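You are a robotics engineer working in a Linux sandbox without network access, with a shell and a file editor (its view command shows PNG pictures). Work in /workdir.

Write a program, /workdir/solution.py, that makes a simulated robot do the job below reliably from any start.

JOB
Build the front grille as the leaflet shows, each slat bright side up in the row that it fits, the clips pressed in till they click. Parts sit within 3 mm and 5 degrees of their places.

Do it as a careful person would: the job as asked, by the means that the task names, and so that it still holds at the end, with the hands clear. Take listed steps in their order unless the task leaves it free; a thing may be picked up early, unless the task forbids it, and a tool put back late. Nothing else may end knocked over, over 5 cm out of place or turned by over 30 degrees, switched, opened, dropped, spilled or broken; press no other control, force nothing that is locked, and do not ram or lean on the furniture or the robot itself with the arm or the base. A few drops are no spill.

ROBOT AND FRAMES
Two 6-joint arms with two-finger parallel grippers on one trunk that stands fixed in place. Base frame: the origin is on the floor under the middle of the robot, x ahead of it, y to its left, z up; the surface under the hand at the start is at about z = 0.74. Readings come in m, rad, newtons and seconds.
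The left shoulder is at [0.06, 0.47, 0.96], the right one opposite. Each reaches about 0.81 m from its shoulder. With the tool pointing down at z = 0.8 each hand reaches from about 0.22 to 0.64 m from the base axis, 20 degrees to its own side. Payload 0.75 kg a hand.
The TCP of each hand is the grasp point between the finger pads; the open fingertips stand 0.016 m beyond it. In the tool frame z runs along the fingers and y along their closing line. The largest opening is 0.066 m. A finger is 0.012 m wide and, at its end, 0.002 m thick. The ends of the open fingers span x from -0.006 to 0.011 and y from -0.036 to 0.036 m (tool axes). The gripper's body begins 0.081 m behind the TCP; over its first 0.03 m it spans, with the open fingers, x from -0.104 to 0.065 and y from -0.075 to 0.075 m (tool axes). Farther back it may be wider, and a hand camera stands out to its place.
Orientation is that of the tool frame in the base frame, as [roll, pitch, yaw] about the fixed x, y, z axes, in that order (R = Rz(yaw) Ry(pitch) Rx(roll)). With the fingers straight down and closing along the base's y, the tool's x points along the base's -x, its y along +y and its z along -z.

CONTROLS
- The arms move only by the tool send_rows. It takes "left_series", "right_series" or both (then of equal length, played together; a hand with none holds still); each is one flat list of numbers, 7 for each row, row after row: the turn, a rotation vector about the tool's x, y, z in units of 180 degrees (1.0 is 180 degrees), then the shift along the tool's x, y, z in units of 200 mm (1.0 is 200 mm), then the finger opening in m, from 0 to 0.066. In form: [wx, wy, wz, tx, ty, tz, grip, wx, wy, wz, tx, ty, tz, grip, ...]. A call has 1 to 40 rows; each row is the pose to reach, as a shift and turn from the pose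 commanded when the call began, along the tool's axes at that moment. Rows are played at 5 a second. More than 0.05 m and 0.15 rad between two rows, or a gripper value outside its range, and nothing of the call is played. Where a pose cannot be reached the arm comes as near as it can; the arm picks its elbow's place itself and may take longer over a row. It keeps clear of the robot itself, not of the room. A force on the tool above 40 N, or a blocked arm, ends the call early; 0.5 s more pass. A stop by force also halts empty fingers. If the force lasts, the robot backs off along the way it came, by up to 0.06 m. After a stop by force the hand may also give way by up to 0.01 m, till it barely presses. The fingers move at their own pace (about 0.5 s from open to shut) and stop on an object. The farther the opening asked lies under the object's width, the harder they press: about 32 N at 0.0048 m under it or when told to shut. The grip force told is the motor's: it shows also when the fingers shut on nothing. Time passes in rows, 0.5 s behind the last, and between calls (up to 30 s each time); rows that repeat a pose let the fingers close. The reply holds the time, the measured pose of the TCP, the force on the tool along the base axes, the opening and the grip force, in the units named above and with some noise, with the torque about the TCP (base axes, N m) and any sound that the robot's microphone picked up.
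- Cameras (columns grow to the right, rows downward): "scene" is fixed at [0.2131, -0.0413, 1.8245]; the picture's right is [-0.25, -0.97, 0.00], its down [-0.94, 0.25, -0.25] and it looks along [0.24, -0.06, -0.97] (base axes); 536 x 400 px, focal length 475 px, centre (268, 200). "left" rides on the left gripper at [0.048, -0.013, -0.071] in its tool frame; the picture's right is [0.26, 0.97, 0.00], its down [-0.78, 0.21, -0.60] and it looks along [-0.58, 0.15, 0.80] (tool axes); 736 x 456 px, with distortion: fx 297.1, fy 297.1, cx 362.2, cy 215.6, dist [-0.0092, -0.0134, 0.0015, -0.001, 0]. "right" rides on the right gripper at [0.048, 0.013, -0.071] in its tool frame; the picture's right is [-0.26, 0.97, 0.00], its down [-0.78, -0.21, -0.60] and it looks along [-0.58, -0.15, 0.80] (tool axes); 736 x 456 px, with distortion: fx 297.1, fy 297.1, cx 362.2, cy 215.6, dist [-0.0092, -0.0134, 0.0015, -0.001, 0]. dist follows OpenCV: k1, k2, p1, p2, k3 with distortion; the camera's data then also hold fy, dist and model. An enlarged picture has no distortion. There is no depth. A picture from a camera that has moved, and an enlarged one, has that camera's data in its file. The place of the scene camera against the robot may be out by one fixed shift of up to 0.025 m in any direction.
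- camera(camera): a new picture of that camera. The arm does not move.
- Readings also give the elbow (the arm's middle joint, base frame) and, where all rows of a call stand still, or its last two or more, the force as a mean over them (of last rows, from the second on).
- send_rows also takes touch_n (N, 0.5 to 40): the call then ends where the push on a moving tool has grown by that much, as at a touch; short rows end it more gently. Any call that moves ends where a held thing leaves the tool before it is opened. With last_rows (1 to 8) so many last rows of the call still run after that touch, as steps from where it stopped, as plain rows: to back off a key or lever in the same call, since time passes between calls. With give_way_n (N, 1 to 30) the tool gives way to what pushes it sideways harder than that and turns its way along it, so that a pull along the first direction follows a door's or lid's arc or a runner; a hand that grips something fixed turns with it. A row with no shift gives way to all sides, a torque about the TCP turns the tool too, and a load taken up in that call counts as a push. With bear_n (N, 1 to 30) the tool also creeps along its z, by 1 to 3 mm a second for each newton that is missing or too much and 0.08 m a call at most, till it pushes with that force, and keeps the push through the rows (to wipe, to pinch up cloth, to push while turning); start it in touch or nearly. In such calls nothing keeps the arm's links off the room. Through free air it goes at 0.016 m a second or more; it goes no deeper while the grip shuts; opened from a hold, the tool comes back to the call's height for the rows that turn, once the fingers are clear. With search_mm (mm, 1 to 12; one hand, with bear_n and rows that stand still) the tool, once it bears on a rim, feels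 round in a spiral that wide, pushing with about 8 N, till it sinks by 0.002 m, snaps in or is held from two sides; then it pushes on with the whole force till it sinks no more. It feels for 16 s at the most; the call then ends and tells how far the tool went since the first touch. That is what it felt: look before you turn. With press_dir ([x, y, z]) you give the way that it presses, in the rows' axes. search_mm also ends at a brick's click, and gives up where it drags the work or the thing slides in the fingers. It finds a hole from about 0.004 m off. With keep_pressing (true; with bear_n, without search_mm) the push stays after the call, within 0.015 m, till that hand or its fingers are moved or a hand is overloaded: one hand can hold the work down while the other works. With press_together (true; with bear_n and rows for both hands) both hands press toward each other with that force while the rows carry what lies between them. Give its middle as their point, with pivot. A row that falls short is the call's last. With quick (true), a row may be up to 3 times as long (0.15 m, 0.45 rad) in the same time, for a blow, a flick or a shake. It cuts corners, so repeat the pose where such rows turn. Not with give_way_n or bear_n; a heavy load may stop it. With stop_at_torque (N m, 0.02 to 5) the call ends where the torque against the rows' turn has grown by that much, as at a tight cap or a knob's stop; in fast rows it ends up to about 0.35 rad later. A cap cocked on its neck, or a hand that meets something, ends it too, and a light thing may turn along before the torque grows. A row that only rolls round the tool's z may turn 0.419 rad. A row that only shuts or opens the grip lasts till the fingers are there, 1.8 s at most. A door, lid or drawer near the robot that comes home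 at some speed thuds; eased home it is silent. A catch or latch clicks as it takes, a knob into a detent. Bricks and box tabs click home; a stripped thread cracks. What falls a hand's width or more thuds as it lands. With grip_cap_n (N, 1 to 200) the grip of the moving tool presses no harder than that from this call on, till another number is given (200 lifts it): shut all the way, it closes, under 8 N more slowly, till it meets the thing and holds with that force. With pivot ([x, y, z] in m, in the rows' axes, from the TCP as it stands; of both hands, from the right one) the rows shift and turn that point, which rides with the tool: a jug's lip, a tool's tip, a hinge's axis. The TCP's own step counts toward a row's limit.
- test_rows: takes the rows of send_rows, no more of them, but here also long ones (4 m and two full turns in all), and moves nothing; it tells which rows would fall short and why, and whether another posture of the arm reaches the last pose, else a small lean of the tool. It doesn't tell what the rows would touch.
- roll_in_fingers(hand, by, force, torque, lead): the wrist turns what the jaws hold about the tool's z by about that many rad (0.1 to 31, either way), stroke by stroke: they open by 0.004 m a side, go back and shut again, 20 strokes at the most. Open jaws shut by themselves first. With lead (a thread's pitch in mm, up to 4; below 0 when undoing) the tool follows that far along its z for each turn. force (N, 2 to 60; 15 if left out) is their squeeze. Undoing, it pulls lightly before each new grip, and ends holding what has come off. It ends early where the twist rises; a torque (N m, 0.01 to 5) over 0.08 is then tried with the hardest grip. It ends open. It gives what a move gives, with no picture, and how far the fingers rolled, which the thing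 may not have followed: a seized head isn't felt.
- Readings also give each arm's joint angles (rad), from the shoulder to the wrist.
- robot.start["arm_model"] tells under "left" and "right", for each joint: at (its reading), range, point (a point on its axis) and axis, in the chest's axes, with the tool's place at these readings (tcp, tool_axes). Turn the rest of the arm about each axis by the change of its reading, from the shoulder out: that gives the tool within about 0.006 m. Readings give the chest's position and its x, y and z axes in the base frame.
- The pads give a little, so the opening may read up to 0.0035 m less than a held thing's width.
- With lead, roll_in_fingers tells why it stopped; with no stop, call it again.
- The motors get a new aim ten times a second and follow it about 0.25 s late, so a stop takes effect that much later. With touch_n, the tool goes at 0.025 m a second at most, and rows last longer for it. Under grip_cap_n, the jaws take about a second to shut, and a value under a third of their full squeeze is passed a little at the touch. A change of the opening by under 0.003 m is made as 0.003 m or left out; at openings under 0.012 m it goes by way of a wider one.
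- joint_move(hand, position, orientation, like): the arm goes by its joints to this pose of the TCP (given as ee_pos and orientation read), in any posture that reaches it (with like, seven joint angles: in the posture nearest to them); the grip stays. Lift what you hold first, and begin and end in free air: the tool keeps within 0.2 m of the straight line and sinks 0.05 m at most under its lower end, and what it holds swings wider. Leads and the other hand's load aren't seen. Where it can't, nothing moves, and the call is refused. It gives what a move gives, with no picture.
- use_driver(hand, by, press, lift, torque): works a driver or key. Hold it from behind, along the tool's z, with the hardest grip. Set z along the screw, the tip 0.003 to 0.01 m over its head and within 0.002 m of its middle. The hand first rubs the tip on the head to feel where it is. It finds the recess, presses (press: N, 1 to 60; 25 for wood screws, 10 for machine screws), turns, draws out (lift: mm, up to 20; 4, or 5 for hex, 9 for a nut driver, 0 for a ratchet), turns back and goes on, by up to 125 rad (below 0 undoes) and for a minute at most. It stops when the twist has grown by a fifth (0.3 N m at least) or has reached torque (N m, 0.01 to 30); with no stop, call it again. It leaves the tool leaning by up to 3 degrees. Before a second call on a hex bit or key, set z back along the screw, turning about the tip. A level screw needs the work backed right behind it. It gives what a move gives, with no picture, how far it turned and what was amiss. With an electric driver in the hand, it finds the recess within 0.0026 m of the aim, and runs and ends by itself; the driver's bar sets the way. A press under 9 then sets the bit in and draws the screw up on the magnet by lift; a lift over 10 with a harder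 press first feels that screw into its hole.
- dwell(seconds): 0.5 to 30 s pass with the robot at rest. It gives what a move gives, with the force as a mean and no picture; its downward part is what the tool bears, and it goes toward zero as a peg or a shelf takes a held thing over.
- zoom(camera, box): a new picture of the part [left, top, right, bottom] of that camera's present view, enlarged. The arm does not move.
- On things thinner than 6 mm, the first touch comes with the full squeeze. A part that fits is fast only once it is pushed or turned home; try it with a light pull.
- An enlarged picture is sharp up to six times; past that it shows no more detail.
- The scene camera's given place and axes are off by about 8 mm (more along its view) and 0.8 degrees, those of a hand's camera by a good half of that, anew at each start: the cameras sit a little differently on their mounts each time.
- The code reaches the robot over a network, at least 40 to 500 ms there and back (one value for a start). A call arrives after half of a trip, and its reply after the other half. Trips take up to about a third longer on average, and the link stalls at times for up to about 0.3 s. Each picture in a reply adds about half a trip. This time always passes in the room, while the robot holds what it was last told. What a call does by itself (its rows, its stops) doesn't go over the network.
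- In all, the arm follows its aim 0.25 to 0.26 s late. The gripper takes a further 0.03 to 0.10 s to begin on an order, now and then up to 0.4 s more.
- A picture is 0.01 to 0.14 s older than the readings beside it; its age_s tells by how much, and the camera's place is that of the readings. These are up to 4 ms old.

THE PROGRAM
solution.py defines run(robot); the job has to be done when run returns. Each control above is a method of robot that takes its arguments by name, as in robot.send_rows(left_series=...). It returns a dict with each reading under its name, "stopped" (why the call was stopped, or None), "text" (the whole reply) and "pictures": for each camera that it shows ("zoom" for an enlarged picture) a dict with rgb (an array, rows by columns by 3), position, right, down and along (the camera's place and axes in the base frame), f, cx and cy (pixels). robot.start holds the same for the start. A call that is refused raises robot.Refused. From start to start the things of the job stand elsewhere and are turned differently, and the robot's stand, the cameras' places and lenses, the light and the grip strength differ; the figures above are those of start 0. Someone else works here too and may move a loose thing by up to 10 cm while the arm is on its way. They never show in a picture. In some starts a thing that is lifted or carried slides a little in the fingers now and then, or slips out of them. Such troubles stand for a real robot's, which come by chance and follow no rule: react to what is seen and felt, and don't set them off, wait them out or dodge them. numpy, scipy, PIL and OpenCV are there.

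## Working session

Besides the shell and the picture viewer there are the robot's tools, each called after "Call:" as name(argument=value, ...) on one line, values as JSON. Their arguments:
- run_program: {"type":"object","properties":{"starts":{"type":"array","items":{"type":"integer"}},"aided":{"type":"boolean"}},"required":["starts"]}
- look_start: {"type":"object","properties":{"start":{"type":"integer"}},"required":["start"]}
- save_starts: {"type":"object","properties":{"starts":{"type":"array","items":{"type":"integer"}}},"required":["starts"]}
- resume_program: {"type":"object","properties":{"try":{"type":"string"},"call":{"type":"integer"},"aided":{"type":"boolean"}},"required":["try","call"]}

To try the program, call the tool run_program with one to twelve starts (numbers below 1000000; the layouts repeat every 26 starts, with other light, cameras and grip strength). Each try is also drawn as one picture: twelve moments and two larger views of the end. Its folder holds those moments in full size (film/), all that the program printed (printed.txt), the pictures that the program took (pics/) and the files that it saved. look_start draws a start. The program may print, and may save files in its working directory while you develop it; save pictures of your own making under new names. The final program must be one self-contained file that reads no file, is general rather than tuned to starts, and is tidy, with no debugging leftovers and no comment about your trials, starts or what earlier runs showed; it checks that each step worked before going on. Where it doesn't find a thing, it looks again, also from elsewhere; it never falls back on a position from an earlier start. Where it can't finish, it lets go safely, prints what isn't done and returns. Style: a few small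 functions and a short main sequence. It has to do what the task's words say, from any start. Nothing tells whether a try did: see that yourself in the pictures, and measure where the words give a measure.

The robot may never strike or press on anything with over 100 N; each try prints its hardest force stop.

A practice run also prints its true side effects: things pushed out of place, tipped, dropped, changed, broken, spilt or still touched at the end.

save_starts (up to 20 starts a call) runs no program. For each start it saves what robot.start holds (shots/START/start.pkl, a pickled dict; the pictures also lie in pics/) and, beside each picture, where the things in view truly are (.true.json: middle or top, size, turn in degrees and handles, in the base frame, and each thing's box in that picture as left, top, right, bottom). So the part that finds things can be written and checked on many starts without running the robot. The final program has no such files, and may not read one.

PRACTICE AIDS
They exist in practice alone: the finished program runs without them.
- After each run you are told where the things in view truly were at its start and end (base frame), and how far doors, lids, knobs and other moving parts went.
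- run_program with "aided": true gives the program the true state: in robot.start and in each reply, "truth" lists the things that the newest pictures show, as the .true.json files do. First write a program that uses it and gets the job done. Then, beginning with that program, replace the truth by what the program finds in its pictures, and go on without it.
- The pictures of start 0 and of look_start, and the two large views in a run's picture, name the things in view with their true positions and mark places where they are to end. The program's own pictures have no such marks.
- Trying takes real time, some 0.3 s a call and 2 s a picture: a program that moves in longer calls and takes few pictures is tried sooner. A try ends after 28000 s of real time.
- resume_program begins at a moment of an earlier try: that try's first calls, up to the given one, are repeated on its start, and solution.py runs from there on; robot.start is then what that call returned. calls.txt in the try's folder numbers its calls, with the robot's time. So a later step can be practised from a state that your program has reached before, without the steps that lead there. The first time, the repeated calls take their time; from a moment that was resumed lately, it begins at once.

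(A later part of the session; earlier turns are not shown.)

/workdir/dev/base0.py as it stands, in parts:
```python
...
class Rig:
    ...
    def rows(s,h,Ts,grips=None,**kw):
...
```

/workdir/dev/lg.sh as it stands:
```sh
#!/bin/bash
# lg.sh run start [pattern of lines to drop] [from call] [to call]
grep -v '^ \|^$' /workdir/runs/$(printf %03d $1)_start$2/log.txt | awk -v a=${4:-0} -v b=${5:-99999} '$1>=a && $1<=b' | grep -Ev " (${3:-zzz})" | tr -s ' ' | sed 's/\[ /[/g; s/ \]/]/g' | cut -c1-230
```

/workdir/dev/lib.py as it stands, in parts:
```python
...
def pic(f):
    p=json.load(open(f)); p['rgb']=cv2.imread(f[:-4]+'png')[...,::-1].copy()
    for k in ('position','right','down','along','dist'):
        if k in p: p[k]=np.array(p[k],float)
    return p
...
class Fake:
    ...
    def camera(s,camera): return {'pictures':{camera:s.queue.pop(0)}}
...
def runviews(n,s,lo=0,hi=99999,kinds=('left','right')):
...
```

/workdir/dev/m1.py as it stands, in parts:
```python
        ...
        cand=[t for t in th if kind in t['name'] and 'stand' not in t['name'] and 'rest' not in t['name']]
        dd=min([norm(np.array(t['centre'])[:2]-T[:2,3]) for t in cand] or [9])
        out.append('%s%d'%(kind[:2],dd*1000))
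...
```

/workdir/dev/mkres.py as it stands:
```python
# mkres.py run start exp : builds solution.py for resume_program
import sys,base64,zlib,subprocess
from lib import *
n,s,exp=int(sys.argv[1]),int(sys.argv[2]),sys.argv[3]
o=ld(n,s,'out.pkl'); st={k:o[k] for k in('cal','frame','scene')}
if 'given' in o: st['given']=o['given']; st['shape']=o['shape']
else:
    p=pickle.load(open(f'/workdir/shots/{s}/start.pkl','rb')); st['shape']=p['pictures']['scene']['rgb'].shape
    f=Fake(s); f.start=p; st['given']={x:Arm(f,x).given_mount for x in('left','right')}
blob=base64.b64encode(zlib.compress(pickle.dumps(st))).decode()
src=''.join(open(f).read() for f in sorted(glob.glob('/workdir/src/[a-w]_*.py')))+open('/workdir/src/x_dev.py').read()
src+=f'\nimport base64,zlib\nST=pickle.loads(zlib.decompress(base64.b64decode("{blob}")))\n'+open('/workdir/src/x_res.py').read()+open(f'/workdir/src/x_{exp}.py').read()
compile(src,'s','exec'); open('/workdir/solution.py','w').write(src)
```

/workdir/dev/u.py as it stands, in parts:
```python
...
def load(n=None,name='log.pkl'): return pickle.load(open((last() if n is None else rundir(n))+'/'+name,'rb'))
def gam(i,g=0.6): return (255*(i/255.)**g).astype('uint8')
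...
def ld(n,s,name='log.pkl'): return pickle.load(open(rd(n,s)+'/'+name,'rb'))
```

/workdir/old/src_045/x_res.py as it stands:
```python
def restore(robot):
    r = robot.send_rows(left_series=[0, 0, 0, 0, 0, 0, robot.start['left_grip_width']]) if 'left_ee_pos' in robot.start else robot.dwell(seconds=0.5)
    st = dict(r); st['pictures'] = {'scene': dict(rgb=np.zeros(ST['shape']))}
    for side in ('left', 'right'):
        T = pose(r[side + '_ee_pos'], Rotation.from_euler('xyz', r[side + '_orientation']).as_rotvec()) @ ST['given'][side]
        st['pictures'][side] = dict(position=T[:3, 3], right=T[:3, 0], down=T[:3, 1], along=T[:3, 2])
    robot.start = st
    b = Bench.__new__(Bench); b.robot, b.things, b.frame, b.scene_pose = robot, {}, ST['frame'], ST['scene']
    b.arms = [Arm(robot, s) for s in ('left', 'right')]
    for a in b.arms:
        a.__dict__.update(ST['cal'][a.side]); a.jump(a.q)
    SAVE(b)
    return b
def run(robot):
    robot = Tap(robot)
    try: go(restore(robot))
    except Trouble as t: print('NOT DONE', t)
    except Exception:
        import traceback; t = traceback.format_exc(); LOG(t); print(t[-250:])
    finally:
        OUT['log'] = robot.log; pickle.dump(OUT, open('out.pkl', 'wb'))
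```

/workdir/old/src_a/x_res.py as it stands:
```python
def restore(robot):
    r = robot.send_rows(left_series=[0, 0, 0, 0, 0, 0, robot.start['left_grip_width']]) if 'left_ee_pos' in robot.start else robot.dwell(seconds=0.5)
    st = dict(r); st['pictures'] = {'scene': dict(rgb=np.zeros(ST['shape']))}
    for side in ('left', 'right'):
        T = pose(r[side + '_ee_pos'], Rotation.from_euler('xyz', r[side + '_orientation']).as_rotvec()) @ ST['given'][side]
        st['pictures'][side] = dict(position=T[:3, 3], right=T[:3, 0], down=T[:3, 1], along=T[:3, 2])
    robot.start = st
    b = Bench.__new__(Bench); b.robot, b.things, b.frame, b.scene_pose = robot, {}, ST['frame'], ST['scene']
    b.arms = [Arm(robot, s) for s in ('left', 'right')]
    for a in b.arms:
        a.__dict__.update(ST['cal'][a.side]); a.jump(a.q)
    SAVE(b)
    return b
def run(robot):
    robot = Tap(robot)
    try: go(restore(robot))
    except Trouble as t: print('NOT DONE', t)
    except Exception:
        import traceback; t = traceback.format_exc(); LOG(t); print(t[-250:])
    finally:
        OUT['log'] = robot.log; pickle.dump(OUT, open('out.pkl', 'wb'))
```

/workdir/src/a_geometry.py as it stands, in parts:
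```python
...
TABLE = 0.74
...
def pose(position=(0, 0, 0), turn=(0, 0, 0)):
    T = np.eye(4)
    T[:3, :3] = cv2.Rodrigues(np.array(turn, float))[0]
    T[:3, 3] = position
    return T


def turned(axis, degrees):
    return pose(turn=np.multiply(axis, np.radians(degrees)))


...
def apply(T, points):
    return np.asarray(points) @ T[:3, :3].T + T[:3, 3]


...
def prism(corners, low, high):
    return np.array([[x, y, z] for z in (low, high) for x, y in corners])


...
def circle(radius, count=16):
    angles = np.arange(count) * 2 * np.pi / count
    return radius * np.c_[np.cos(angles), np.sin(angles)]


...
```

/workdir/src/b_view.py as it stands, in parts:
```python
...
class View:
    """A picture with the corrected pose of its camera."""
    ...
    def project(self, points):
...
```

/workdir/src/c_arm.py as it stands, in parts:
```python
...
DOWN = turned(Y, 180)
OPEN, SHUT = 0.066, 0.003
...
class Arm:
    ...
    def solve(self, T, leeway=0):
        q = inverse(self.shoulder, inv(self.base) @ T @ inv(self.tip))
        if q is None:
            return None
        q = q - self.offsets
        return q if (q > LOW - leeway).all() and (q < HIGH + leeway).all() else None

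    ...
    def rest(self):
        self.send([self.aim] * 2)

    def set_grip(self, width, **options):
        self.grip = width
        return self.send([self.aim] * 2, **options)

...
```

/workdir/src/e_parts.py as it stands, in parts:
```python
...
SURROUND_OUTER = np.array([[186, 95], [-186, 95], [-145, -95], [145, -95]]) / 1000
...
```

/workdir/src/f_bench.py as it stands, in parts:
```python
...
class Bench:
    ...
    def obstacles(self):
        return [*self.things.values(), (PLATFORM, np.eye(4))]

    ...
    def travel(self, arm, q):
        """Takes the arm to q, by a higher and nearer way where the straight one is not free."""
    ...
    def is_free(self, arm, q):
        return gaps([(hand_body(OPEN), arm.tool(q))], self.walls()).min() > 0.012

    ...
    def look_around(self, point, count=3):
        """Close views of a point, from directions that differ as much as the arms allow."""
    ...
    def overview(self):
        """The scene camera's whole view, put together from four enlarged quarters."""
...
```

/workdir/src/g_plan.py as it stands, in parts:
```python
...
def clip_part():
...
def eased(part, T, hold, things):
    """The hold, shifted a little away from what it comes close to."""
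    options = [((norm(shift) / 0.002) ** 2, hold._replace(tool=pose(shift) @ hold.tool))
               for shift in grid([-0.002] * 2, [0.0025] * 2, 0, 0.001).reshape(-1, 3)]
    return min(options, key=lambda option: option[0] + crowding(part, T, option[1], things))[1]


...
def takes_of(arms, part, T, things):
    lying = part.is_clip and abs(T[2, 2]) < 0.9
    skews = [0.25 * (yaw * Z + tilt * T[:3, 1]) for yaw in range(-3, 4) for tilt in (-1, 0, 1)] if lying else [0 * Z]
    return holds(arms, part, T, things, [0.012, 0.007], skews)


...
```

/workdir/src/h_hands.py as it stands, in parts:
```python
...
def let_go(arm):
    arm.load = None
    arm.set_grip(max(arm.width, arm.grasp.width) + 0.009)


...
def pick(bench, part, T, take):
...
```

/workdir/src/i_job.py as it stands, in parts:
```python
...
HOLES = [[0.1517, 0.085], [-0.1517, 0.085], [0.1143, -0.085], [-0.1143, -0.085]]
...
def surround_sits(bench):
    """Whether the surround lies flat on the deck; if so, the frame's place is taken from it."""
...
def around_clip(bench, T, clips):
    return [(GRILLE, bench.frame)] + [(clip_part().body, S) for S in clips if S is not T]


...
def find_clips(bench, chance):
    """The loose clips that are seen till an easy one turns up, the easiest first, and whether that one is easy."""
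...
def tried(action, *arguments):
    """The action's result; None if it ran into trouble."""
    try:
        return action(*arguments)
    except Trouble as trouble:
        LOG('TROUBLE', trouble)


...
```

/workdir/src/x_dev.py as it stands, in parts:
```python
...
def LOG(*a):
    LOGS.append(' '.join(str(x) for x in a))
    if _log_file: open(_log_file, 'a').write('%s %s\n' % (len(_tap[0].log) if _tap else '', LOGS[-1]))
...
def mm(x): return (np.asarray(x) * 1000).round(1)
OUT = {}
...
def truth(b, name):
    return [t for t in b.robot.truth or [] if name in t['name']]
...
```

```bash
cd /workdir && dev/lg.sh 47 116 'settle|grip|travel|things|frame|around|shine' 416 560; cat dev/m14.py; cat dev/lib.py
```

```text
416 surround 0.79 [0.4 -0.1 -0.1 -3.5 -5.5 0.6]
416 SEATED [1. -0.2 -1.2 -0.2]
416 ===== clip 1 0
422 surround 0.8 [-0.1 -0.1 -0.4 -3. -7.1 -0.1]
422 SEATED [0.8 -0.2 -1.5 -0.7]
436 clip 1.0 0.96 [625.2 -102.8 36.5] [0. 0. 1.]
436 hardness [3.8]
436 plan 10.2 r [0. 0. 1.1] 24 c9.5 0.029; r [0. 0. 1.1] 24 c0.7 0.026;
445 miss [0.3 -0.2 -2.8] 2.8
450 miss [0.6 -0.7 0.9] 1.1
452 closed right 16.3 17.0 [-1.2 -0.7 -2.6 -0.8 -0.4 -2.7]
454 stand 11.75
457 TROUBLE the stand came up with the clip
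465 surround 0.8 [0. -0.3 -0.5 0.7 -3.4 1.]
465 SEATED [-0.3 0. -0.7 -0.9]
468 head [1.01]
472 head [0.92]
476 head [0.85]
480 head [0.92]
480 ===== clip 1 1
487 surround 0.79 [-0.2 0.1 -0.2 -2.9 -4.4 -0.7]
487 SEATED [0.7 -0.3 -1.1 -0.3]
501 clip 1.0 0.98 [651.9 -150.7 36.5] [0. 0. 1.]
501 clip 0.78 1.0 [623.1 -103.1 36.5] [0. 0. 1.]
501 hardness [3.7, 3.7]
501 plan 11.8 r [0. 0. 1.7] 33 c10.5 0.029; r [0. 0. 1.7] 33 c1.3 0.026;
510 miss [-0.1 1.6 -0.8] 1.3
512 closed right 16.3 17.0 [-2. 0.2 -0.5 -3.3 -4.4 -1.1]
514 stand 0.0
517 held 0.75 0.68 [0.2 3.] 0 [0.8 0.]
517 plan 1.3 r [-2.9 -0. 2.8] 32 c0.0 None; r [-2.9 -0. 2.8] 32 c1.3 0.026;
537 low -2.7 -1.9,-1.2,2.0 -0.7,-1.1,1.0 -0.5,-1.3,0.8 -0.8,-1.6,1.1 -0.7,-1.3,0.1 -0.5,-1.2,0.1 -0.7,-0.9,1.8 -0.7,-1.3,0.9 -0.5,-1.4,0.2 -0.9,-1.3,2.1 -0.9,-1.1,2.2 -1.1,-1.1,2.1 -1.1,-0.7,0.9 -0.9,-0.6,1.4 -0.3,-0.8,0.7 -0.3,-0
548 surround 0.8 [-0.3 -0.4 -0.3 -1.1 -7. 1.2]
548 SEATED [0.5 0.2 -1.1 -0.9]
552 head [0.43]
560 press 10.0 [1. 1. -1.5] [-1.7, 2.5, 16.8] [0. 0.] [0. -0. -1.] 1
from lib import *
ims=[]
for n,s,c in eval(sys.argv[1]):
    v=runviews(n,s,c,c,('left','right','scene'))[0][0]; im=cv2.resize(gam(v.rgb),(533,330)); cv2.putText(im,f'{n} {s} {c}',(5,20),0,0.6,(255,0,0),2); ims.append(im)
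while len(ims)%3: ims.append(ims[0]*0)
cv2.imwrite('/workdir/tmp/m.png',np.vstack([np.hstack(ims[i:i+3]) for i in range(0,len(ims),3)])[...,::-1])
import glob,json,pickle,time,sys,os
for f in sorted(glob.glob('/workdir/src/[a-w]_*.py')): exec(compile(open(f).read(),f,'exec'))
exec(open('/workdir/src/x_dev.py').read())
from u import mont,gam,rd,ld
def pic(f):
    p=json.load(open(f)); p['rgb']=cv2.imread(f[:-4]+'png')[...,::-1].copy()
    for k in ('position','right','down','along','dist'):
        if k in p: p[k]=np.array(p[k],float)
    return p
def pics(n,s,kind='*'): return [pic(f) for f in sorted(glob.glob(rd(n,s)+f'/pics/*_{kind}.json')) if 'true' not in f]
class Fake:
    def __init__(s,start): s.start=pickle.load(open(f'/workdir/shots/{start%26}/start.pkl','rb')); s.queue=[]
    def camera(s,camera): return {'pictures':{camera:s.queue.pop(0)}}
    def zoom(s,camera,box): return {'pictures':{'zoom':s.queue.pop(0)}}
def asview(arm,p): arm.robot.queue=[p]; return arm.look()
def draw(view,T,outline,im=None,col=(0,255,0),spacing=0.004):
    im=gam(np.nan_to_num(view.rgb)).copy() if im is None else im
    P,_=along(*outline(view,T),spacing)
    for u in view.project(apply(T,P)):
        if abs(u).max()<5000: cv2.circle(im,(int(round(u[0])),int(round(u[1]))),1,col,-1)
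    return im
def stitched(o):
    t=o['tiles']; p=dict(t[0]); p['rgb']=np.vstack([np.hstack([t[0]['rgb'],t[1]['rgb']]),np.hstack([t[2]['rgb'],t[3]['rgb']])]); return p
def survey(s): return ld(15 if s<12 else 16,s,'out.pkl')
def things(s): return json.load(open(f'/workdir/shots/{s%26}/pics/000_scene.true.json'))['things']
def calarm(s,side,c):
    a=Arm(Fake(s),side); a.base,a.offsets,a.mount,a.tip=c['base'],c['offsets'],c['mount'],c['tip']; return a
def runarm(n,s,side,c):
    f=Fake(s); f.start['pictures'][side]=pics(n,s,side)[0]; a=Arm(f,side); a.base,a.offsets,a.mount,a.tip=c['base'],c['offsets'],c['mount'],c['tip']; return a
def runviews(n,s,lo=0,hi=99999,kinds=('left','right')):
    "calibrated hand views of a run, by call number"
    o=ld(n,s,'out.pkl'); files=sorted((f for f in glob.glob(rd(n,s)+'/pics/*.json') if 'true' not in f),key=lambda f:int(os.path.basename(f).split('_')[0]))
    calls=[(i+1,e) for i,e in enumerate(o['log']) if e[0] in('camera','zoom')]; files=files[len(files)-len(calls):]; out=[]
    for (c,e),f in zip(calls,files):
        side=e[1]['camera']
        if lo<=c<=hi and side in kinds:
            p=pic(f)
            if side=='scene': v=View(p,o['scene'])
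            else:
                a=calarm(s,side,o['cal'][side]); a.given_mount=o['given'][side] if 'given' in o else a.given_mount
                a.take(next(x[2] for x in o['log'][c-1::-1] if side+'_grip_width' in x[2])); v=asview(a,p); v.tool=v.T@inv(a.mount)
            v.call,v.side,v.pic=c,side,p; out.append(v)
    return out,o
def rect(v,T,lo,hi,z,cell):
    return np.nan_to_num(v.sample(v.rgb,v.project(apply(T,grid(lo,hi,z,cell)))))[::-1]
def bench_of(n,s):
    o=ld(n,s,'out.pkl'); b=Bench.__new__(Bench); b.arms=[calarm(s,side,o['cal'][side]) for side in ('left','right')]; b.frame=o['frame']
    b.things={k:(Body(v[0]),v[1]) for k,v in o.get('things',{}).items()}; b.grille=[prism(FRAME_OUTLINE,0,FRAME_HEIGHT)]; b.scene_pose=o['scene']
    for a in b.arms: a.goal=a.q=a.parked
    return b,o
```

```bash
cd /workdir && dev/lg.sh 47 116 'settle|grip|travel|things|frame|around|shine|surround|SEATED|head|low' 560 1117
```

```text
560 press 10.0 [1. 1. -1.5] [-1.7, 2.5, 16.8] [0. 0.] [0. -0. -1.] 1
561 ===== clip 2 0
582 clip 1.0 0.95 [624. -103.1 36.5] [0. 0. 1.]
582 hardness [3.7]
582 plan 10.0 r [0. 0. 1.1] 24 c9.3 0.029; r [0. 0. 1.1] 24 c0.7 0.026;
591 miss [-0.2 -0.3 -4.4] 4.5
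596 miss [-0.4 -0.7 -0.1] 0.7
598 closed right 16.5 17.0 [-1.9 0.5 -2.6 -1. -5.3 1.9]
600 stand 13.18
603 TROUBLE the stand came up with the clip
622 ===== clip 2 1
643 clip 0.95 0.69 [580.7 -28.5 13.5] [-0.97 0.08 0.25]
643 hardness [17.1]
655 clip 0.99 0.7 [606.1 59.9 8.9] [-0.83 0.51 0.24]
655 clip 0.67 0.2 [613.2 50.9 2.3] [0.69 -0.7 0.21]
655 hardness [17.1, 2.3]
655 plan 9.3 l [0. 0. 1.7] 32 c7.8 0.029; l [0. 0. 1.7] 32 c1.5 0.026;
665 miss [1.7 0.3 -0.3] 1.4
667 closed left 16.1 17.0 [1.7 1.2 0.5 -2.3 7.6 -2.5]
669 stand 0.04
672 held 0.76 0.66 [-0. 0.3] 1 [1.6 0.4]
672 plan 1.5 l [1.7 -0. 1.4] 33 c0.0 None; l [1.7 -0. 1.4] 33 c1.5 0.026;
725 press 46.0 [1.2 -1.9 -1.4] [2.2, -6.4, 19.5] [-8.9 18.8] [-0. -0. -1.] 1
726 ===== clip 3 0
747 clip 1.0 0.99 [626.1 -102.8 36.5] [0. 0. 1.]
747 hardness [3.8]
747 plan 10.3 r [0. 0. 1.1] 24 c9.6 0.029; r [0. 0. 1.1] 24 c0.7 0.026;
756 miss [-2.1 0.2 -2.3] 3.0
761 miss [1.2 -0.6 0.] 0.9
763 closed right 16.5 17.0 [-3.9 -0.1 -3.4 -4.1 -8.1 2.]
765 stand 13.88
768 TROUBLE the stand came up with the clip
782 ===== clip 3 1
802 clip 1.0 0.99 [627.8 -100.8 36.5] [0. 0. 1.]
802 hardness [4.0]
802 plan 10.8 r [0. 0. 1.1] 24 c10.1 0.029; r [0. 0. 1.1] 24 c0.7 0.026;
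811 miss [-1.6 -0.5 -2.1] 2.6
816 miss [-0.6 1.6 -1.6] 1.8
818 closed right 16.3 17.0 [-1.4 1.6 -0.6 1.4 5.7 3.5]
820 stand 0.0
823 held 0.69 0.66 [1.4 2.5] 0 [1. 0.2]
823 plan 0.7 r [-0.7 -0. 2.8] 24 c0.0 None; r [-0.7 -0. 2.8] 24 c0.7 0.026;
867 press 18.0 [2. -0.9 -1.4] [0.1, -1.9, 23.4] [-6.9 0.] [0. 0. -1.] 1
868 ===== clip 4 0
888 clip 0.98 0.69 [585.3 -27.7 13.5] [-0.97 0.07 0.23]
888 hardness [17.0]
888 shifts 8.0 [-30. -100.] 8.8 [0. -180.] 8.8 [-30. -180.] 9.4 [0. -100.] [17.0]
897 miss [-0.3 0.5 -1.9] 1.9
902 miss [-0.3 -2. -3.9] 4.2
907 miss [0.8 1.1 5.] 5.2
912 miss [-0.8 -0.6 -4.4] 4.5
913 closed right 16.0 16.6 [2.7 -0.1 3. -1. 6.7 -0.6]
927 ===== clip 4 1
948 clip 0.91 0.66 [555.5 -121.9 13.8] [-0.96 0.16 0.25]
948 hardness [10.3]
948 plan 39.6 r [-0. -2. 5.] 90 c28.4 0.03; l [0. 0. 1.7] 33 c0.0 None; l [0. 0. 1.7] 33 c3.2 0.026;
957 miss [2.6 0.1 -1.1] 1.9
962 miss [-0.4 -1.1 1.1] 1.4
964 closed right 0.0 9.8 [2. 3.2 -2.1 -4.8 6. 3.2]
966 TROUBLE the fingers did not get hold of the part
977 ===== clip 4 2
998 clip 0.91 0.59 [567.3 -135.5 14.4] [-0.95 0.25 0.19]
998 hardness [8.5]
998 plan 38.0 r [0. 2.5 -9.] 90 c26.7 0.05; l [0. 0. 1.7] 33 c0.0 None; l [0. 0. 1.7] 33 c3.3 0.026;
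1007 miss [1.8 -1.4 0.] 1.5
1009 closed right 36.5 38.0 [0.9 -1.5 -0.5 7.5 3. 5.2]
1011 stand 0.01
1014 held 0.6 0.42 [2.7 -0.5] 0 [1. 2.]
1014 plan 11.3 r [3.6 3.5 -9.] 90 c0.0 None; l [0. 0. 1.7] 33 c0.0 None; l [0. 0. 1.7] 33 c3.3 0.026;
1023 miss [-0.4 -0.1 -1.1] 1.2
1025 closed left 16.5 17.0 [1.7 -1.5 -0. 3.5 4.8 5.3]
1031 held 0.72 0.68 [0.3 1.3] -3 [0.8 -0.6]
1031 plan 2.5 l [1. -0. 3.9] 35 c0.0 None; l [1. -0. 3.9] 35 c2.5 0.026;
1073 press 10.0 [0.1 1.2 -1.6] [-2.6, -3.2, 23.3] [0. -1.6] [0. 0. -1.] 1
1074 ===== the stand 0
1094 miss [2.2 0. -0.1] 2.0
1099 miss [-0.3 -0.4 0.4] 0.6
1100 closed right 16.0 16.6 [0. -0.2 -0.6 2.6 -3.2 -1.4]
```

```bash
cd /workdir/dev && python3 m14.py "[(47,116,440),(47,116,454),(47,116,501),(47,116,514),(47,116,596),(47,116,756)]" 2>&1 | tail -3; python3 - <<'E'
import pickle
o=pickle.load(open('/workdir/runs/047_start116/out.pkl','rb'))
print([i+1 for i,e in enumerate(o['log']) if e[0]=='camera' and 430<i<800])
E
```

```text
    v=runviews(n,s,c,c,('left','right','scene'))[0][0]; im=cv2.resize(gam(v.rgb),(533,330)); cv2.putText(im,f'{n} {s} {c}',(5,20),0,0.6,(255,0,0),2); ims.append(im)
      ~~~~~~~~~~~~~~~~~~~~~~~~~~~~~~~~~~~~~~~~~~~~~^^^
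IndexError: list index out of range
[433, 436, 439, 454, 462, 465, 468, 472, 476, 480, 484, 487, 495, 498, 501, 504, 514, 545, 548, 552, 565, 568, 576, 579, 582, 585, 600, 608, 611, 614, 618, 622, 625, 628, 636, 640, 643, 648, 651, 655, 659, 669, 701, 704, 708, 730, 733, 741, 744, 747, 750, 765, 773, 776, 779, 782, 785, 788, 796, 799]
```

```bash
cd /workdir && cat > src/x_drop.py <<'E'
def true_clips(bench):
    fr = truth(bench, 'grille frame')[0]
    F = pose([*fr['middle'][:2], TABLE]) @ turned(Z, fr['turn'] if 'turn' in fr else fr['turn_deg'])
    return [(apply(inv(F), t['middle']), t) for t in truth(bench, 'push clip')]
def drop(bench, arm, rng):
    for _ in range(500):
        point = apply(bench.frame, [rng.uniform(-.12, .12), rng.uniform(-.06, .06), rng.uniform(0.11, 0.19)])
        q = arm.solve(pose(point, [*rng.uniform(-0.9, 0.9, 2), 0]) @ turned(Z, rng.uniform(0, 360)) @ DOWN)
        if q is not None and bench.is_free(arm, q): break
    bench.travel(arm, q); arm.rest(); let_go(arm); arm.set_grip(OPEN); arm.rest()
def go(bench):
    rng = np.random.default_rng(SEED)
    surround_sits(bench)
    bench.grille += [prism(SURROUND_OUTER, 0, 0.04)] + [prism(circle(0.009) + hole, 0, 0.051) for hole in HOLES]
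    OUT['drops'] = []; known = []
    for k in range(5):
        try:
            bench.earlier = None
            clips, easy = find_clips(bench, lambda: 0)
            T = clips[0]; things = bench.obstacles() + around_clip(bench, T, clips)
            takes = takes_of(bench.arms, clip_part(), T, things)
            if not takes: break
            arm = pick(bench, clip_part(), T, eased(clip_part(), T, min(takes, key=lambda t: t.cost), things))
            drop(bench, arm, rng)
            bench.overview(); c0 = len(bench.robot.log)
            bench.robot.camera(camera='scene')
            on = [(p, t) for p, t in true_clips(bench) if abs(p[0]) < 0.19 and abs(p[1]) < 0.1 and all(norm(p - o) > 0.01 for o in known)]
            LOG('DROPPED', [(mm(p), t) for p, t in on])
            for p, t in on:
                known.append(p); c1 = len(bench.robot.log)
                bench.look_around(apply(bench.frame, [p[0], p[1], 0.022]), 4)
                OUT['drops'].append(dict(p=p, t=t, scene=c0, calls=(c1, len(bench.robot.log)), frame=bench.frame))
        except Trouble as t:
            LOG('TROUBLE', t)
            for arm in bench.arms: tried(free_hand, bench, arm)
SEED = 1
E
python3 - <<'E'
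import json
t=json.load(open('/workdir/shots/14/pics/000_scene.true.json'))['things']
print([x for x in t if 'clip' in x['name']][:2]); print(t[0])
E
cat runs/047_start118/calls.txt | sed -n 385,391p
```

```text
[{'name': 'push clip', 'centre': [0.592, 0.118, 0.747], 'size': [0.018, 0.018, 0.038], 'yaw': 68.0, 'tilt': 77, 'foot_top_z': [0.734, 0.76], 'box': [208, 156, 221, 163]}, {'name': 'push clip', 'centre': [0.583, -0.041, 0.752], 'size': [0.018, 0.018, 0.038], 'yaw': -175.0, 'tilt': 77, 'foot_top_z': [0.738, 0.766], 'box': [261, 153, 272, 164]}]
{'name': 'grille frame', 'centre': [0.401, -0.049, 0.755], 'size': [0.383, 0.199, 0.029], 'yaw': -85.0, 'tilt': 0, 'foot_top_z': [0.74, 0.769], 'box': [202, 178, 332, 261]}
385 768.0 s send_rows
386 768.2 s camera
387 770.1 s send_rows
388 771.2 s send_rows
389 771.4 s camera
390 773.4 s send_rows
391 774.4 s send_rows
```

```bash
cd /workdir && python3 - <<'E'
s=open('src/x_drop.py').read()
s=s.replace("""F = pose([*fr['middle'][:2], TABLE]) @ turned(Z, fr['turn'] if 'turn' in fr else fr['turn_deg'])""","""F = pose([*fr['centre'][:2], TABLE]) @ turned(Z, fr['yaw'])
    if (F[:3, 0] @ bench.frame[:3, 0]) < 0: F = F @ turned(Z, 180)""").replace("t['middle']","t['centre']")
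open('src/x_drop.py','w').write(s)
E
cd dev && python3 mkres.py 47 118 drop && echo ok
```

```text
ok
```

Call:
resume_program(try="047_start118", call=389, aided=true)

```text
start 118: the program ran to its end; ended at 1431 s after 309 calls; force stops 0; side effects: none; picture: runs/048_start118/film.png
truly, at the start (base frame, m): grille frame middle [0.401, -0.049, 0.755], turned -85.0 degrees; shortest grille slat middle [0.461, 0.257, 0.76], turned 1.0 degrees; short grille slat middle [0.484, 0.445, 0.748], turned -19.0 degrees; medium grille slat middle [0.476, 0.215, 0.76], turned -176.0 degrees; long grille slat middle [0.46, 0.297, 0.76], turned 1.0 degrees; longest grille slat middle [0.536, 0.328, 0.76], turned 179.0 degrees; grille surround middle [0.381, -0.495, 0.747], turned 74.0 degrees; push clip middle [0.592, 0.118, 0.747], turned 68.0 degrees; push clip middle [0.583, -0.041, 0.752], turned -175.0 degrees; push clip middle [0.638, -0.118, 0.752], turned 93.0 degrees; push clip middle [0.646, -0.165, 0.766], turned -66.0 degrees; slat rest middle [0.46, 0.297, 0.746], turned 1.0 degrees; clip stand middle [0.612, -0.09, 0.757], turned -66.0 degrees
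truly, at the end (base frame, m): grille frame middle [0.404, -0.056, 0.755], turned -84.0 degrees; shortest grille slat middle [0.35, -0.062, 0.756], turned -84.0 degrees; short grille slat middle [0.377, -0.059, 0.756], turned -84.0 degrees; medium grille slat middle [0.404, -0.056, 0.756], turned -84.0 degrees; long grille slat middle [0.43, -0.053, 0.756], turned 96.0 degrees; longest grille slat middle [0.458, -0.05, 0.756], turned 96.0 degrees; grille surround middle [0.404, -0.056, 0.772], turned -84.0 degrees; push clip middle [0.367, -0.004, 0.767], turned -113.0 degrees; push clip middle [0.446, -0.166, 0.767], turned -26.0 degrees; push clip middle [0.368, -0.046, 0.772], turned 20.0 degrees; push clip middle [0.416, -0.024, 0.757], turned -131.0 degrees; slat rest middle [0.46, 0.297, 0.746], turned 1.0 degrees
```

```bash
cd /workdir && grep -E "DROPPED|TROUBLE" runs/048_start118/log.txt | cut -c1-400; cat > dev/m36.py <<'E'
# crops of dropped clips: m36.py run start
from lib import *
n,s=int(sys.argv[1]),int(sys.argv[2]); o=ld(n,s,'out.pkl'); rows=[]
for d in o['drops']:
    P=apply(d['frame'],d['p']); row=[]
    sc=runviews(n,s,d['scene']-3,d['scene'],('scene',))[0]
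    a,b,c,e=(v.pic['rgb'] for v in sc); v=View(dict(sc[0].pic,rgb=np.vstack([np.hstack([a,b]),np.hstack([c,e])])),o['scene'])
    for v,h in [(v,30)]+[(v,60) for v in runviews(n,s,*d['calls'])[0]]:
        u=v.project(P); im=cv2.getRectSubPix(v.rgb,(2*h,2*h),tuple(map(float,u))); row.append(cv2.resize(gam(im),(280,280),interpolation=cv2.INTER_CUBIC))
    while len(row)<5: row.append(row[0]*0)
    rows.append(np.hstack(row))
cv2.imwrite('/workdir/tmp/m.png',np.vstack(rows)[...,::-1])
E
cd dev && python3 m36.py 48 118
```

```text
53 DROPPED [(array([-30.6,  15.3,  18. ]), {'name': 'push clip', 'centre': [0.416, -0.024, 0.758], 'size': [0.018, 0.018, 0.038], 'yaw': -131.0, 'tilt': 50, 'foot_top_z': [0.736, 0.779]})]
104 DROPPED [(array([-55.6, -31.4,  27. ]), {'name': 'push clip', 'centre': [0.367, -0.004, 0.767], 'size': [0.018, 0.018, 0.038], 'yaw': -113.0, 'tilt': 127, 'foot_top_z': [0.746, 0.788]})]
156 DROPPED [(array([113.8,  30.3,  27. ]), {'name': 'push clip', 'centre': [0.446, -0.166, 0.767], 'size': [0.018, 0.018, 0.038], 'yaw': -26.0, 'tilt': 128, 'foot_top_z': [0.747, 0.787]})]
211 DROPPED [(array([-13.7, -34.8,  32. ]), {'name': 'push clip', 'centre': [0.368, -0.046, 0.772], 'size': [0.018, 0.018, 0.038], 'yaw': 20.0, 'tilt': 128, 'foot_top_z': [0.752, 0.793]})]
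307 TROUBLE no clip is to be seen
```

View /workdir/tmp/m.png

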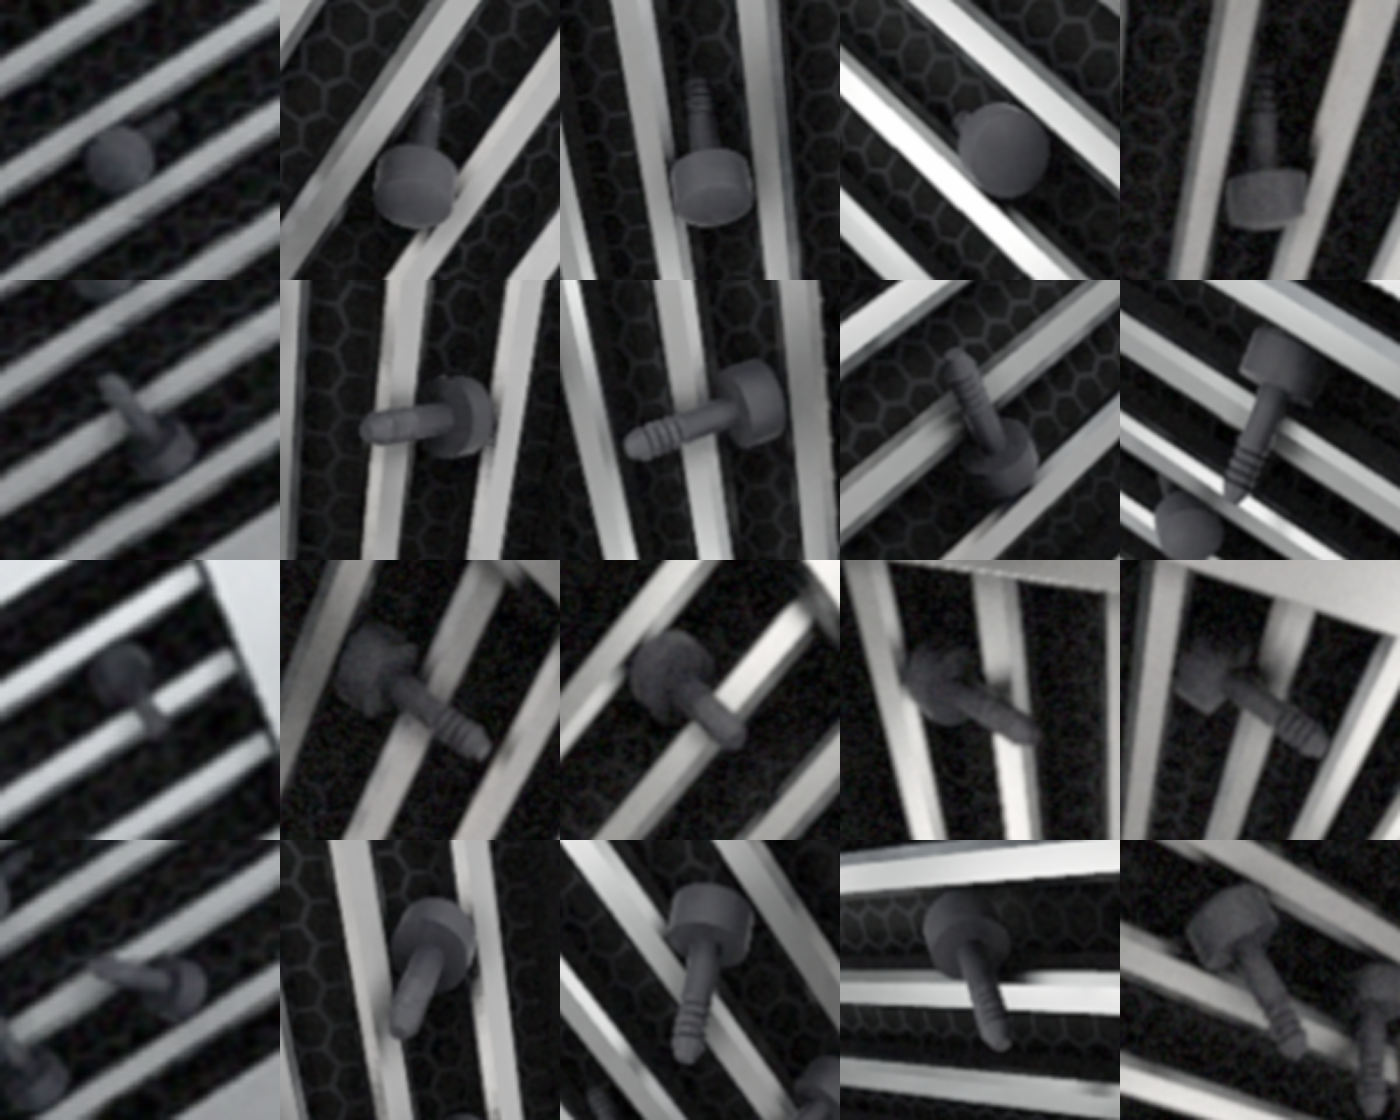

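```bash
cd /workdir && sed -i 's/for k in range(5):/for k in range(4):/; s/^SEED = 1/SEED = 2/' src/x_drop.py && cd dev && python3 mkres.py 47 122 drop && echo ok
```

```text
ok
```

Call:
resume_program(try="047_start122", call=400, aided=true)

```text
start 122: the program ran to its end; ended at 1205 s after 210 calls; force stops 0; side effects: none; picture: runs/049_start122/film.png
truly, at the start (base frame, m): grille frame middle [0.398, 0.045, 0.755], turned -88.0 degrees; shortest grille slat middle [0.433, 0.332, 0.76], turned 7.0 degrees; short grille slat middle [0.418, 0.451, 0.76], turned 7.0 degrees; medium grille slat middle [0.531, 0.276, 0.745], turned -175.0 degrees; long grille slat middle [0.428, 0.372, 0.76], turned 7.0 degrees; longest grille slat middle [0.423, 0.411, 0.76], turned 7.0 degrees; grille surround middle [0.479, -0.412, 0.747], turned -10.0 degrees; push clip middle [0.572, 0.075, 0.752], turned -23.0 degrees; push clip middle [0.573, 0.038, 0.766], turned -78.0 degrees; push clip middle [0.585, 0.004, 0.752], turned -153.0 degrees; push clip middle [0.595, -0.07, 0.766], turned -78.0 degrees; slat rest middle [0.428, 0.372, 0.746], turned 7.0 degrees; clip stand middle [0.578, 0.011, 0.757], turned -78.0 degrees
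truly, at the end (base frame, m): grille frame middle [0.34, 0.046, 0.755], turned -105.0 degrees; shortest grille slat middle [0.288, 0.06, 0.756], turned -105.0 degrees; short grille slat middle [0.314, 0.054, 0.756], turned -105.0 degrees; medium grille slat middle [0.34, 0.046, 0.756], turned -105.0 degrees; long grille slat middle [0.366, 0.039, 0.756], turned -105.0 degrees; longest grille slat middle [0.392, 0.033, 0.756], turned -105.0 degrees; grille surround middle [0.34, 0.047, 0.772], turned -105.0 degrees; push clip middle [0.637, -0.072, 0.747], turned -5.0 degrees; push clip middle [0.346, 0.109, 0.761], turned 143.0 degrees; push clip middle [0.655, -0.09, 0.747], turned 26.0 degrees; push clip middle [0.414, 0.078, 0.761], turned -105.0 degrees; leaflet middle [0.763, 0.02, 0.873], turned -91.0 degrees; clip stand middle [0.478, -0.03, 0.757], turned -103.0 degrees
```

```bash
cd /workdir && sed -i 's/^SEED = 2/SEED = 3/' src/x_drop.py && cd dev && python3 mkres.py 47 120 drop && echo ok
```

```text
ok
```

Call:
resume_program(try="047_start120", call=480, aided=true)

```text
start 120: the program ran to its end; ended at 1431 s after 233 calls; force stops 0; side effects: none; picture: runs/050_start120/film.png
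truly, at the start (base frame, m): grille frame middle [0.448, -0.169, 0.755], turned -92.0 degrees; shortest grille slat middle [0.437, 0.116, 0.76], turned -2.0 degrees; short grille slat middle [0.481, 0.297, 0.748], turned 7.0 degrees; medium grille slat middle [0.436, 0.076, 0.76], turned -2.0 degrees; long grille slat middle [0.439, 0.156, 0.76], turned -2.0 degrees; longest grille slat middle [0.44, 0.196, 0.76], turned -2.0 degrees; grille surround middle [0.498, -0.497, 0.747], turned 178.0 degrees; push clip middle [0.609, -0.032, 0.747], turned -141.0 degrees; push clip middle [0.633, -0.188, 0.752], turned -177.0 degrees; push clip middle [0.616, -0.265, 0.766], turned -103.0 degrees; push clip middle [0.604, -0.319, 0.766], turned -103.0 degrees; slat rest middle [0.439, 0.156, 0.746], turned -2.0 degrees; clip stand middle [0.623, -0.238, 0.757], turned -103.0 degrees
truly, at the end (base frame, m): grille frame middle [0.447, -0.171, 0.755], turned -92.0 degrees; shortest grille slat middle [0.392, -0.169, 0.756], turned 88.0 degrees; short grille slat middle [0.419, -0.17, 0.756], turned 88.0 degrees; medium grille slat middle [0.447, -0.17, 0.756], turned -92.0 degrees; long grille slat middle [0.474, -0.172, 0.756], turned -92.0 degrees; longest grille slat middle [0.501, -0.172, 0.756], turned 88.0 degrees; grille surround middle [0.447, -0.17, 0.772], turned -92.0 degrees; push clip middle [0.456, -0.177, 0.77], turned 100.0 degrees; push clip middle [0.631, -0.196, 0.752], turned -101.0 degrees; push clip middle [0.41, -0.171, 0.761], turned 4.0 degrees; push clip middle [0.437, -0.091, 0.757], turned 57.0 degrees; clip stand middle [0.623, -0.238, 0.757], turned -103.0 degrees; slat rest middle [0.439, 0.156, 0.746], turned -2.0 degrees; leaflet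 middle [0.86, -0.232, 0.873], turned -104.0 degrees
```

```bash
cd /workdir && sed -i 's/^SEED = 3/SEED = 4/' src/x_drop.py && cd dev && python3 mkres.py 47 129 drop && echo ok
```

```text
ok
```

Call:
resume_program(try="047_start129", call=437, aided=true)

```text
start 129: the program ran to its end; ended at 1420 s after 266 calls; force stops 0; side effects: none; picture: runs/051_start129/film.png
truly, at the start (base frame, m): grille frame middle [0.415, 0.0, 0.755], turned -95.0 degrees; shortest grille slat middle [0.451, 0.328, 0.76], turned -7.0 degrees; short grille slat middle [0.465, 0.447, 0.76], turned -7.0 degrees; medium grille slat middle [0.446, 0.288, 0.76], turned -7.0 degrees; long grille slat middle [0.456, 0.367, 0.76], turned -7.0 degrees; longest grille slat middle [0.46, 0.407, 0.76], turned -7.0 degrees; grille surround middle [0.541, -0.427, 0.747], turned 168.0 degrees; push clip middle [0.543, 0.104, 0.747], turned -71.0 degrees; push clip middle [0.584, 0.035, 0.752], turned 20.0 degrees; push clip middle [0.58, -0.063, 0.766], turned -85.0 degrees; push clip middle [0.599, -0.195, 0.747], turned 76.0 degrees; clip stand middle [0.578, -0.035, 0.757], turned -85.0 degrees
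truly, at the end (base frame, m): grille frame middle [0.414, 0.001, 0.755], turned -95.0 degrees; shortest grille slat middle [0.36, 0.006, 0.756], turned -95.0 degrees; short grille slat middle [0.386, 0.004, 0.756], turned -95.0 degrees; medium grille slat middle [0.414, 0.001, 0.756], turned -95.0 degrees; long grille slat middle [0.44, 0.0, 0.756], turned -95.0 degrees; longest grille slat middle [0.467, -0.002, 0.756], turned 85.0 degrees; grille surround middle [0.413, 0.002, 0.772], turned -95.0 degrees; push clip middle [0.628, 0.098, 0.747], turned -62.0 degrees; push clip middle [0.416, 0.078, 0.767], turned -62.0 degrees; push clip middle [0.403, 0.034, 0.751], turned 177.0 degrees; clip stand middle [0.585, -0.036, 0.757], turned -85.0 degrees; leaflet middle [0.781, 0.064, 0.873], turned -86.0 degrees; slat rest middle [0.456, 0.367, 0.746], turned -7.0 degrees
```

```bash
cd /workdir && dev/lg.sh 49 122 'settle|grip|travel|around|shine' | cut -c1-260; cat runs/049_start122/printed.txt | tail -3
```

```text
10 surround 0.78 [3.3 1.4 -0.9 -6.9 -6.9 -3.9]
10 SEATED [1. -1.6 -2.6 -0.5]
15 things 0.87 [0.1 -1.6 -2.2] [0.83 0.58 0.75]
26 clip 1.0 0.98 [609.7 27.2 36.5] [0. 0. 1.]
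26 clip 0.94 0.67 [601.2 62.2 13.9] [-0.95 -0.19 0.23]
26 clip 0.86 0.76 [629.4 -8.3 13.1] [0.97 -0.15 0.19]
26 hardness [4.0, 22.8, 18.4]
37 miss [1.5 -0.9 1.7] 2.4
42 miss [-2. 0.4 -3.3] 3.8
47 miss [0.5 0.6 0.4] 0.6
49 closed left 16.2 17.0 [-2.3 0. -1.8 -0.9 -6.1 2.1]
51 stand 0.0
62 DROPPED [(array([-62.2, -10.9, 21.]), {'name': 'push clip', 'centre': [0.389, 0.108, 0.761], 'size': [0.018, 0.018, 0.038], 'yaw': 159.0, 'tilt': 30, 'foot_top_z': [0.739, 0.784]})]
79 things 0.87 [0.1 -1.6 -2.1] [0.85 0.55 0.75]
88 clip 1.0 0.99 [631.6 -81.1 36.5] [0. 0. 1.]
88 hardness [4.1]
97 miss [-0.3 0.5 0.4] 0.5
99 closed right 16.2 17.0 [-2. -0.4 -1.8 -0.1 -4.6 6.]
101 stand 0.0
113 DROPPED [(array([-49.9, 61.9, 21.]), {'name': 'push clip', 'centre': [0.462, 0.097, 0.761], 'size': [0.018, 0.018, 0.038], 'yaw': -89.0, 'tilt': 30, 'foot_top_z': [0.74, 0.782]})]
130 things 0.88 [0.1 -1.6 -2.2] [0.87 0.56 0.75]
140 clip 0.74 0.65 [629.3 -8.8 12.9] [0.97 -0.14 0.22]
140 hardness [22.4]
150 clip 0.9 0.66 [601.3 61.9 14.] [-0.96 -0.2 0.21]
150 hardness [22.4, 18.3]
159 miss [-0.1 -0. 0.1] 0.1
161 closed left 14.4 38.0 [-1.9 1.6 0.4 -2.9 -3.8 -2.3]
163 stand 1.05
174 DROPPED []
178 frame moved [-60.5 -0.8 0. 0. 0. -288.1]
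178 things 1.0 [0. 0. 0.] [0.89 0.6 0.74]
184 frame 0.49 [-0.4 0.1 1.6]
195 clip 1.0 0.19 [687.7 -106.2 10.7] [0.57 -0.82 -0.05]
195 clip 1.0 0.31 [672.9 -94.2 12.6] [-0.06 0.08 -1.]
195 clip 0.71 0.17 [676.3 -85.4 7.7] [-0.52 0.85 0.1]
195 clip 0.7 0.17 [692.7 -94. 1.4] [0.1 0.99 -0.1]
195 clip 0.67 0.62 [692.2 -108.1 8.3] [0.03 -0.97 0.26]
195 hardness [1.9, 17.8]
204 miss [0.3 1.4 -0.5] 1.2
206 closed right 0.0 6.6 [1. -0.7 0.9 4.8 2.5 -1.6]
208 TROUBLE the fingers did not get hold of the part
```

View /workdir/runs/049_start122/film.png

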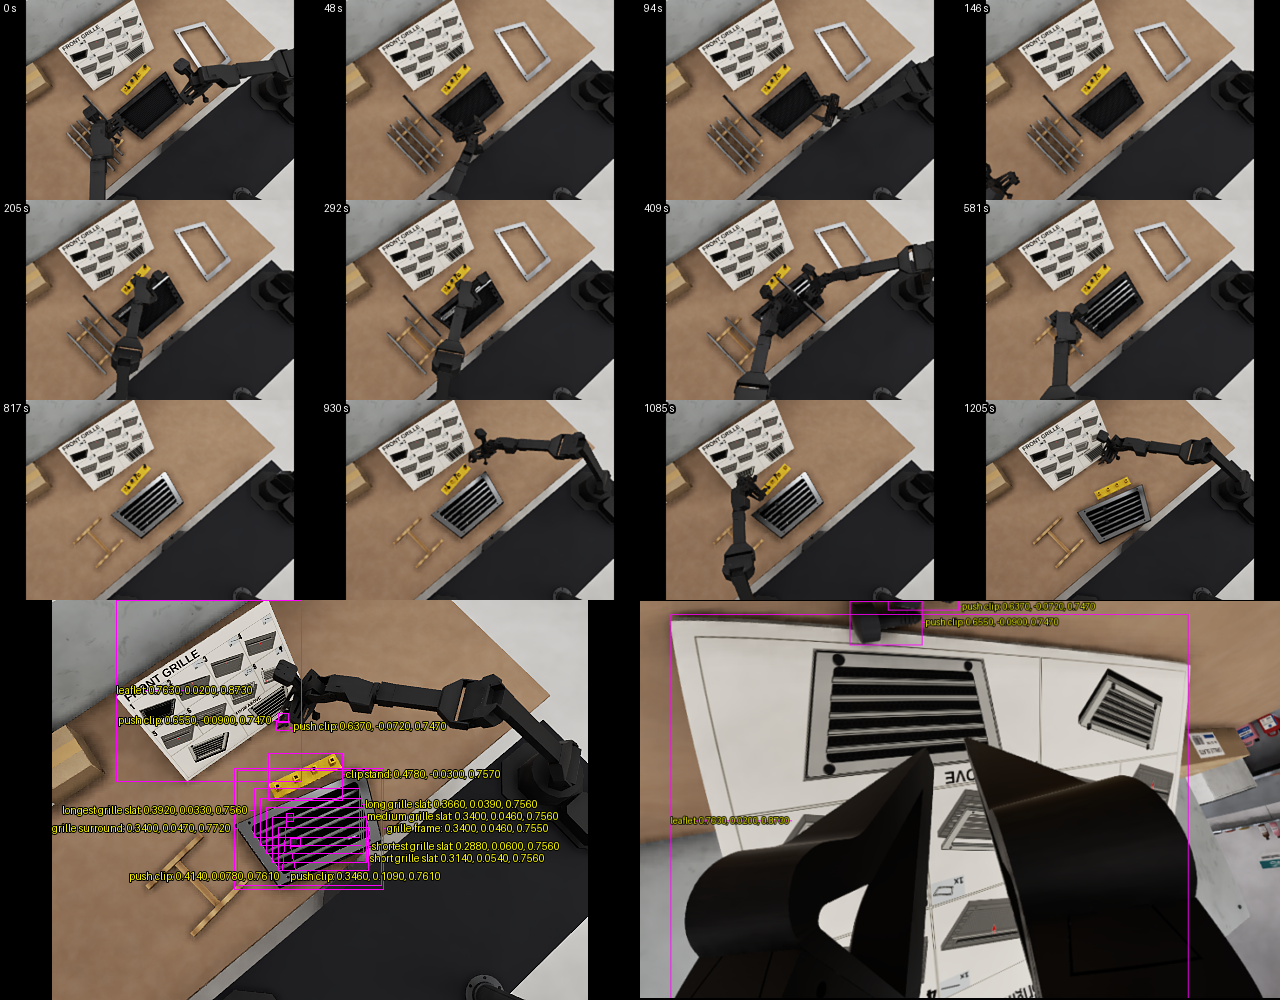

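```bash
cd /workdir/dev && python3 m14.py "[(49,122,150),(49,122,153),(49,122,163),(47,116,454),(47,116,514),(47,116,600)]"; grep -h " stand [0-9]" ../runs/04[2-9]_*/log.txt ../runs/05*/log.txt | awk '{print $3}' | sort -n | uniq -c | awk '{printf "%s×%s ", $2,$1}'
```

```text
0.0×89 the×10 0.01×15 0.02×4 0.04×2 0.06×1 0.24×1 1.05×1 3.22×1 10.41×1 11.75×1 13.18×1 13.88×1 
```

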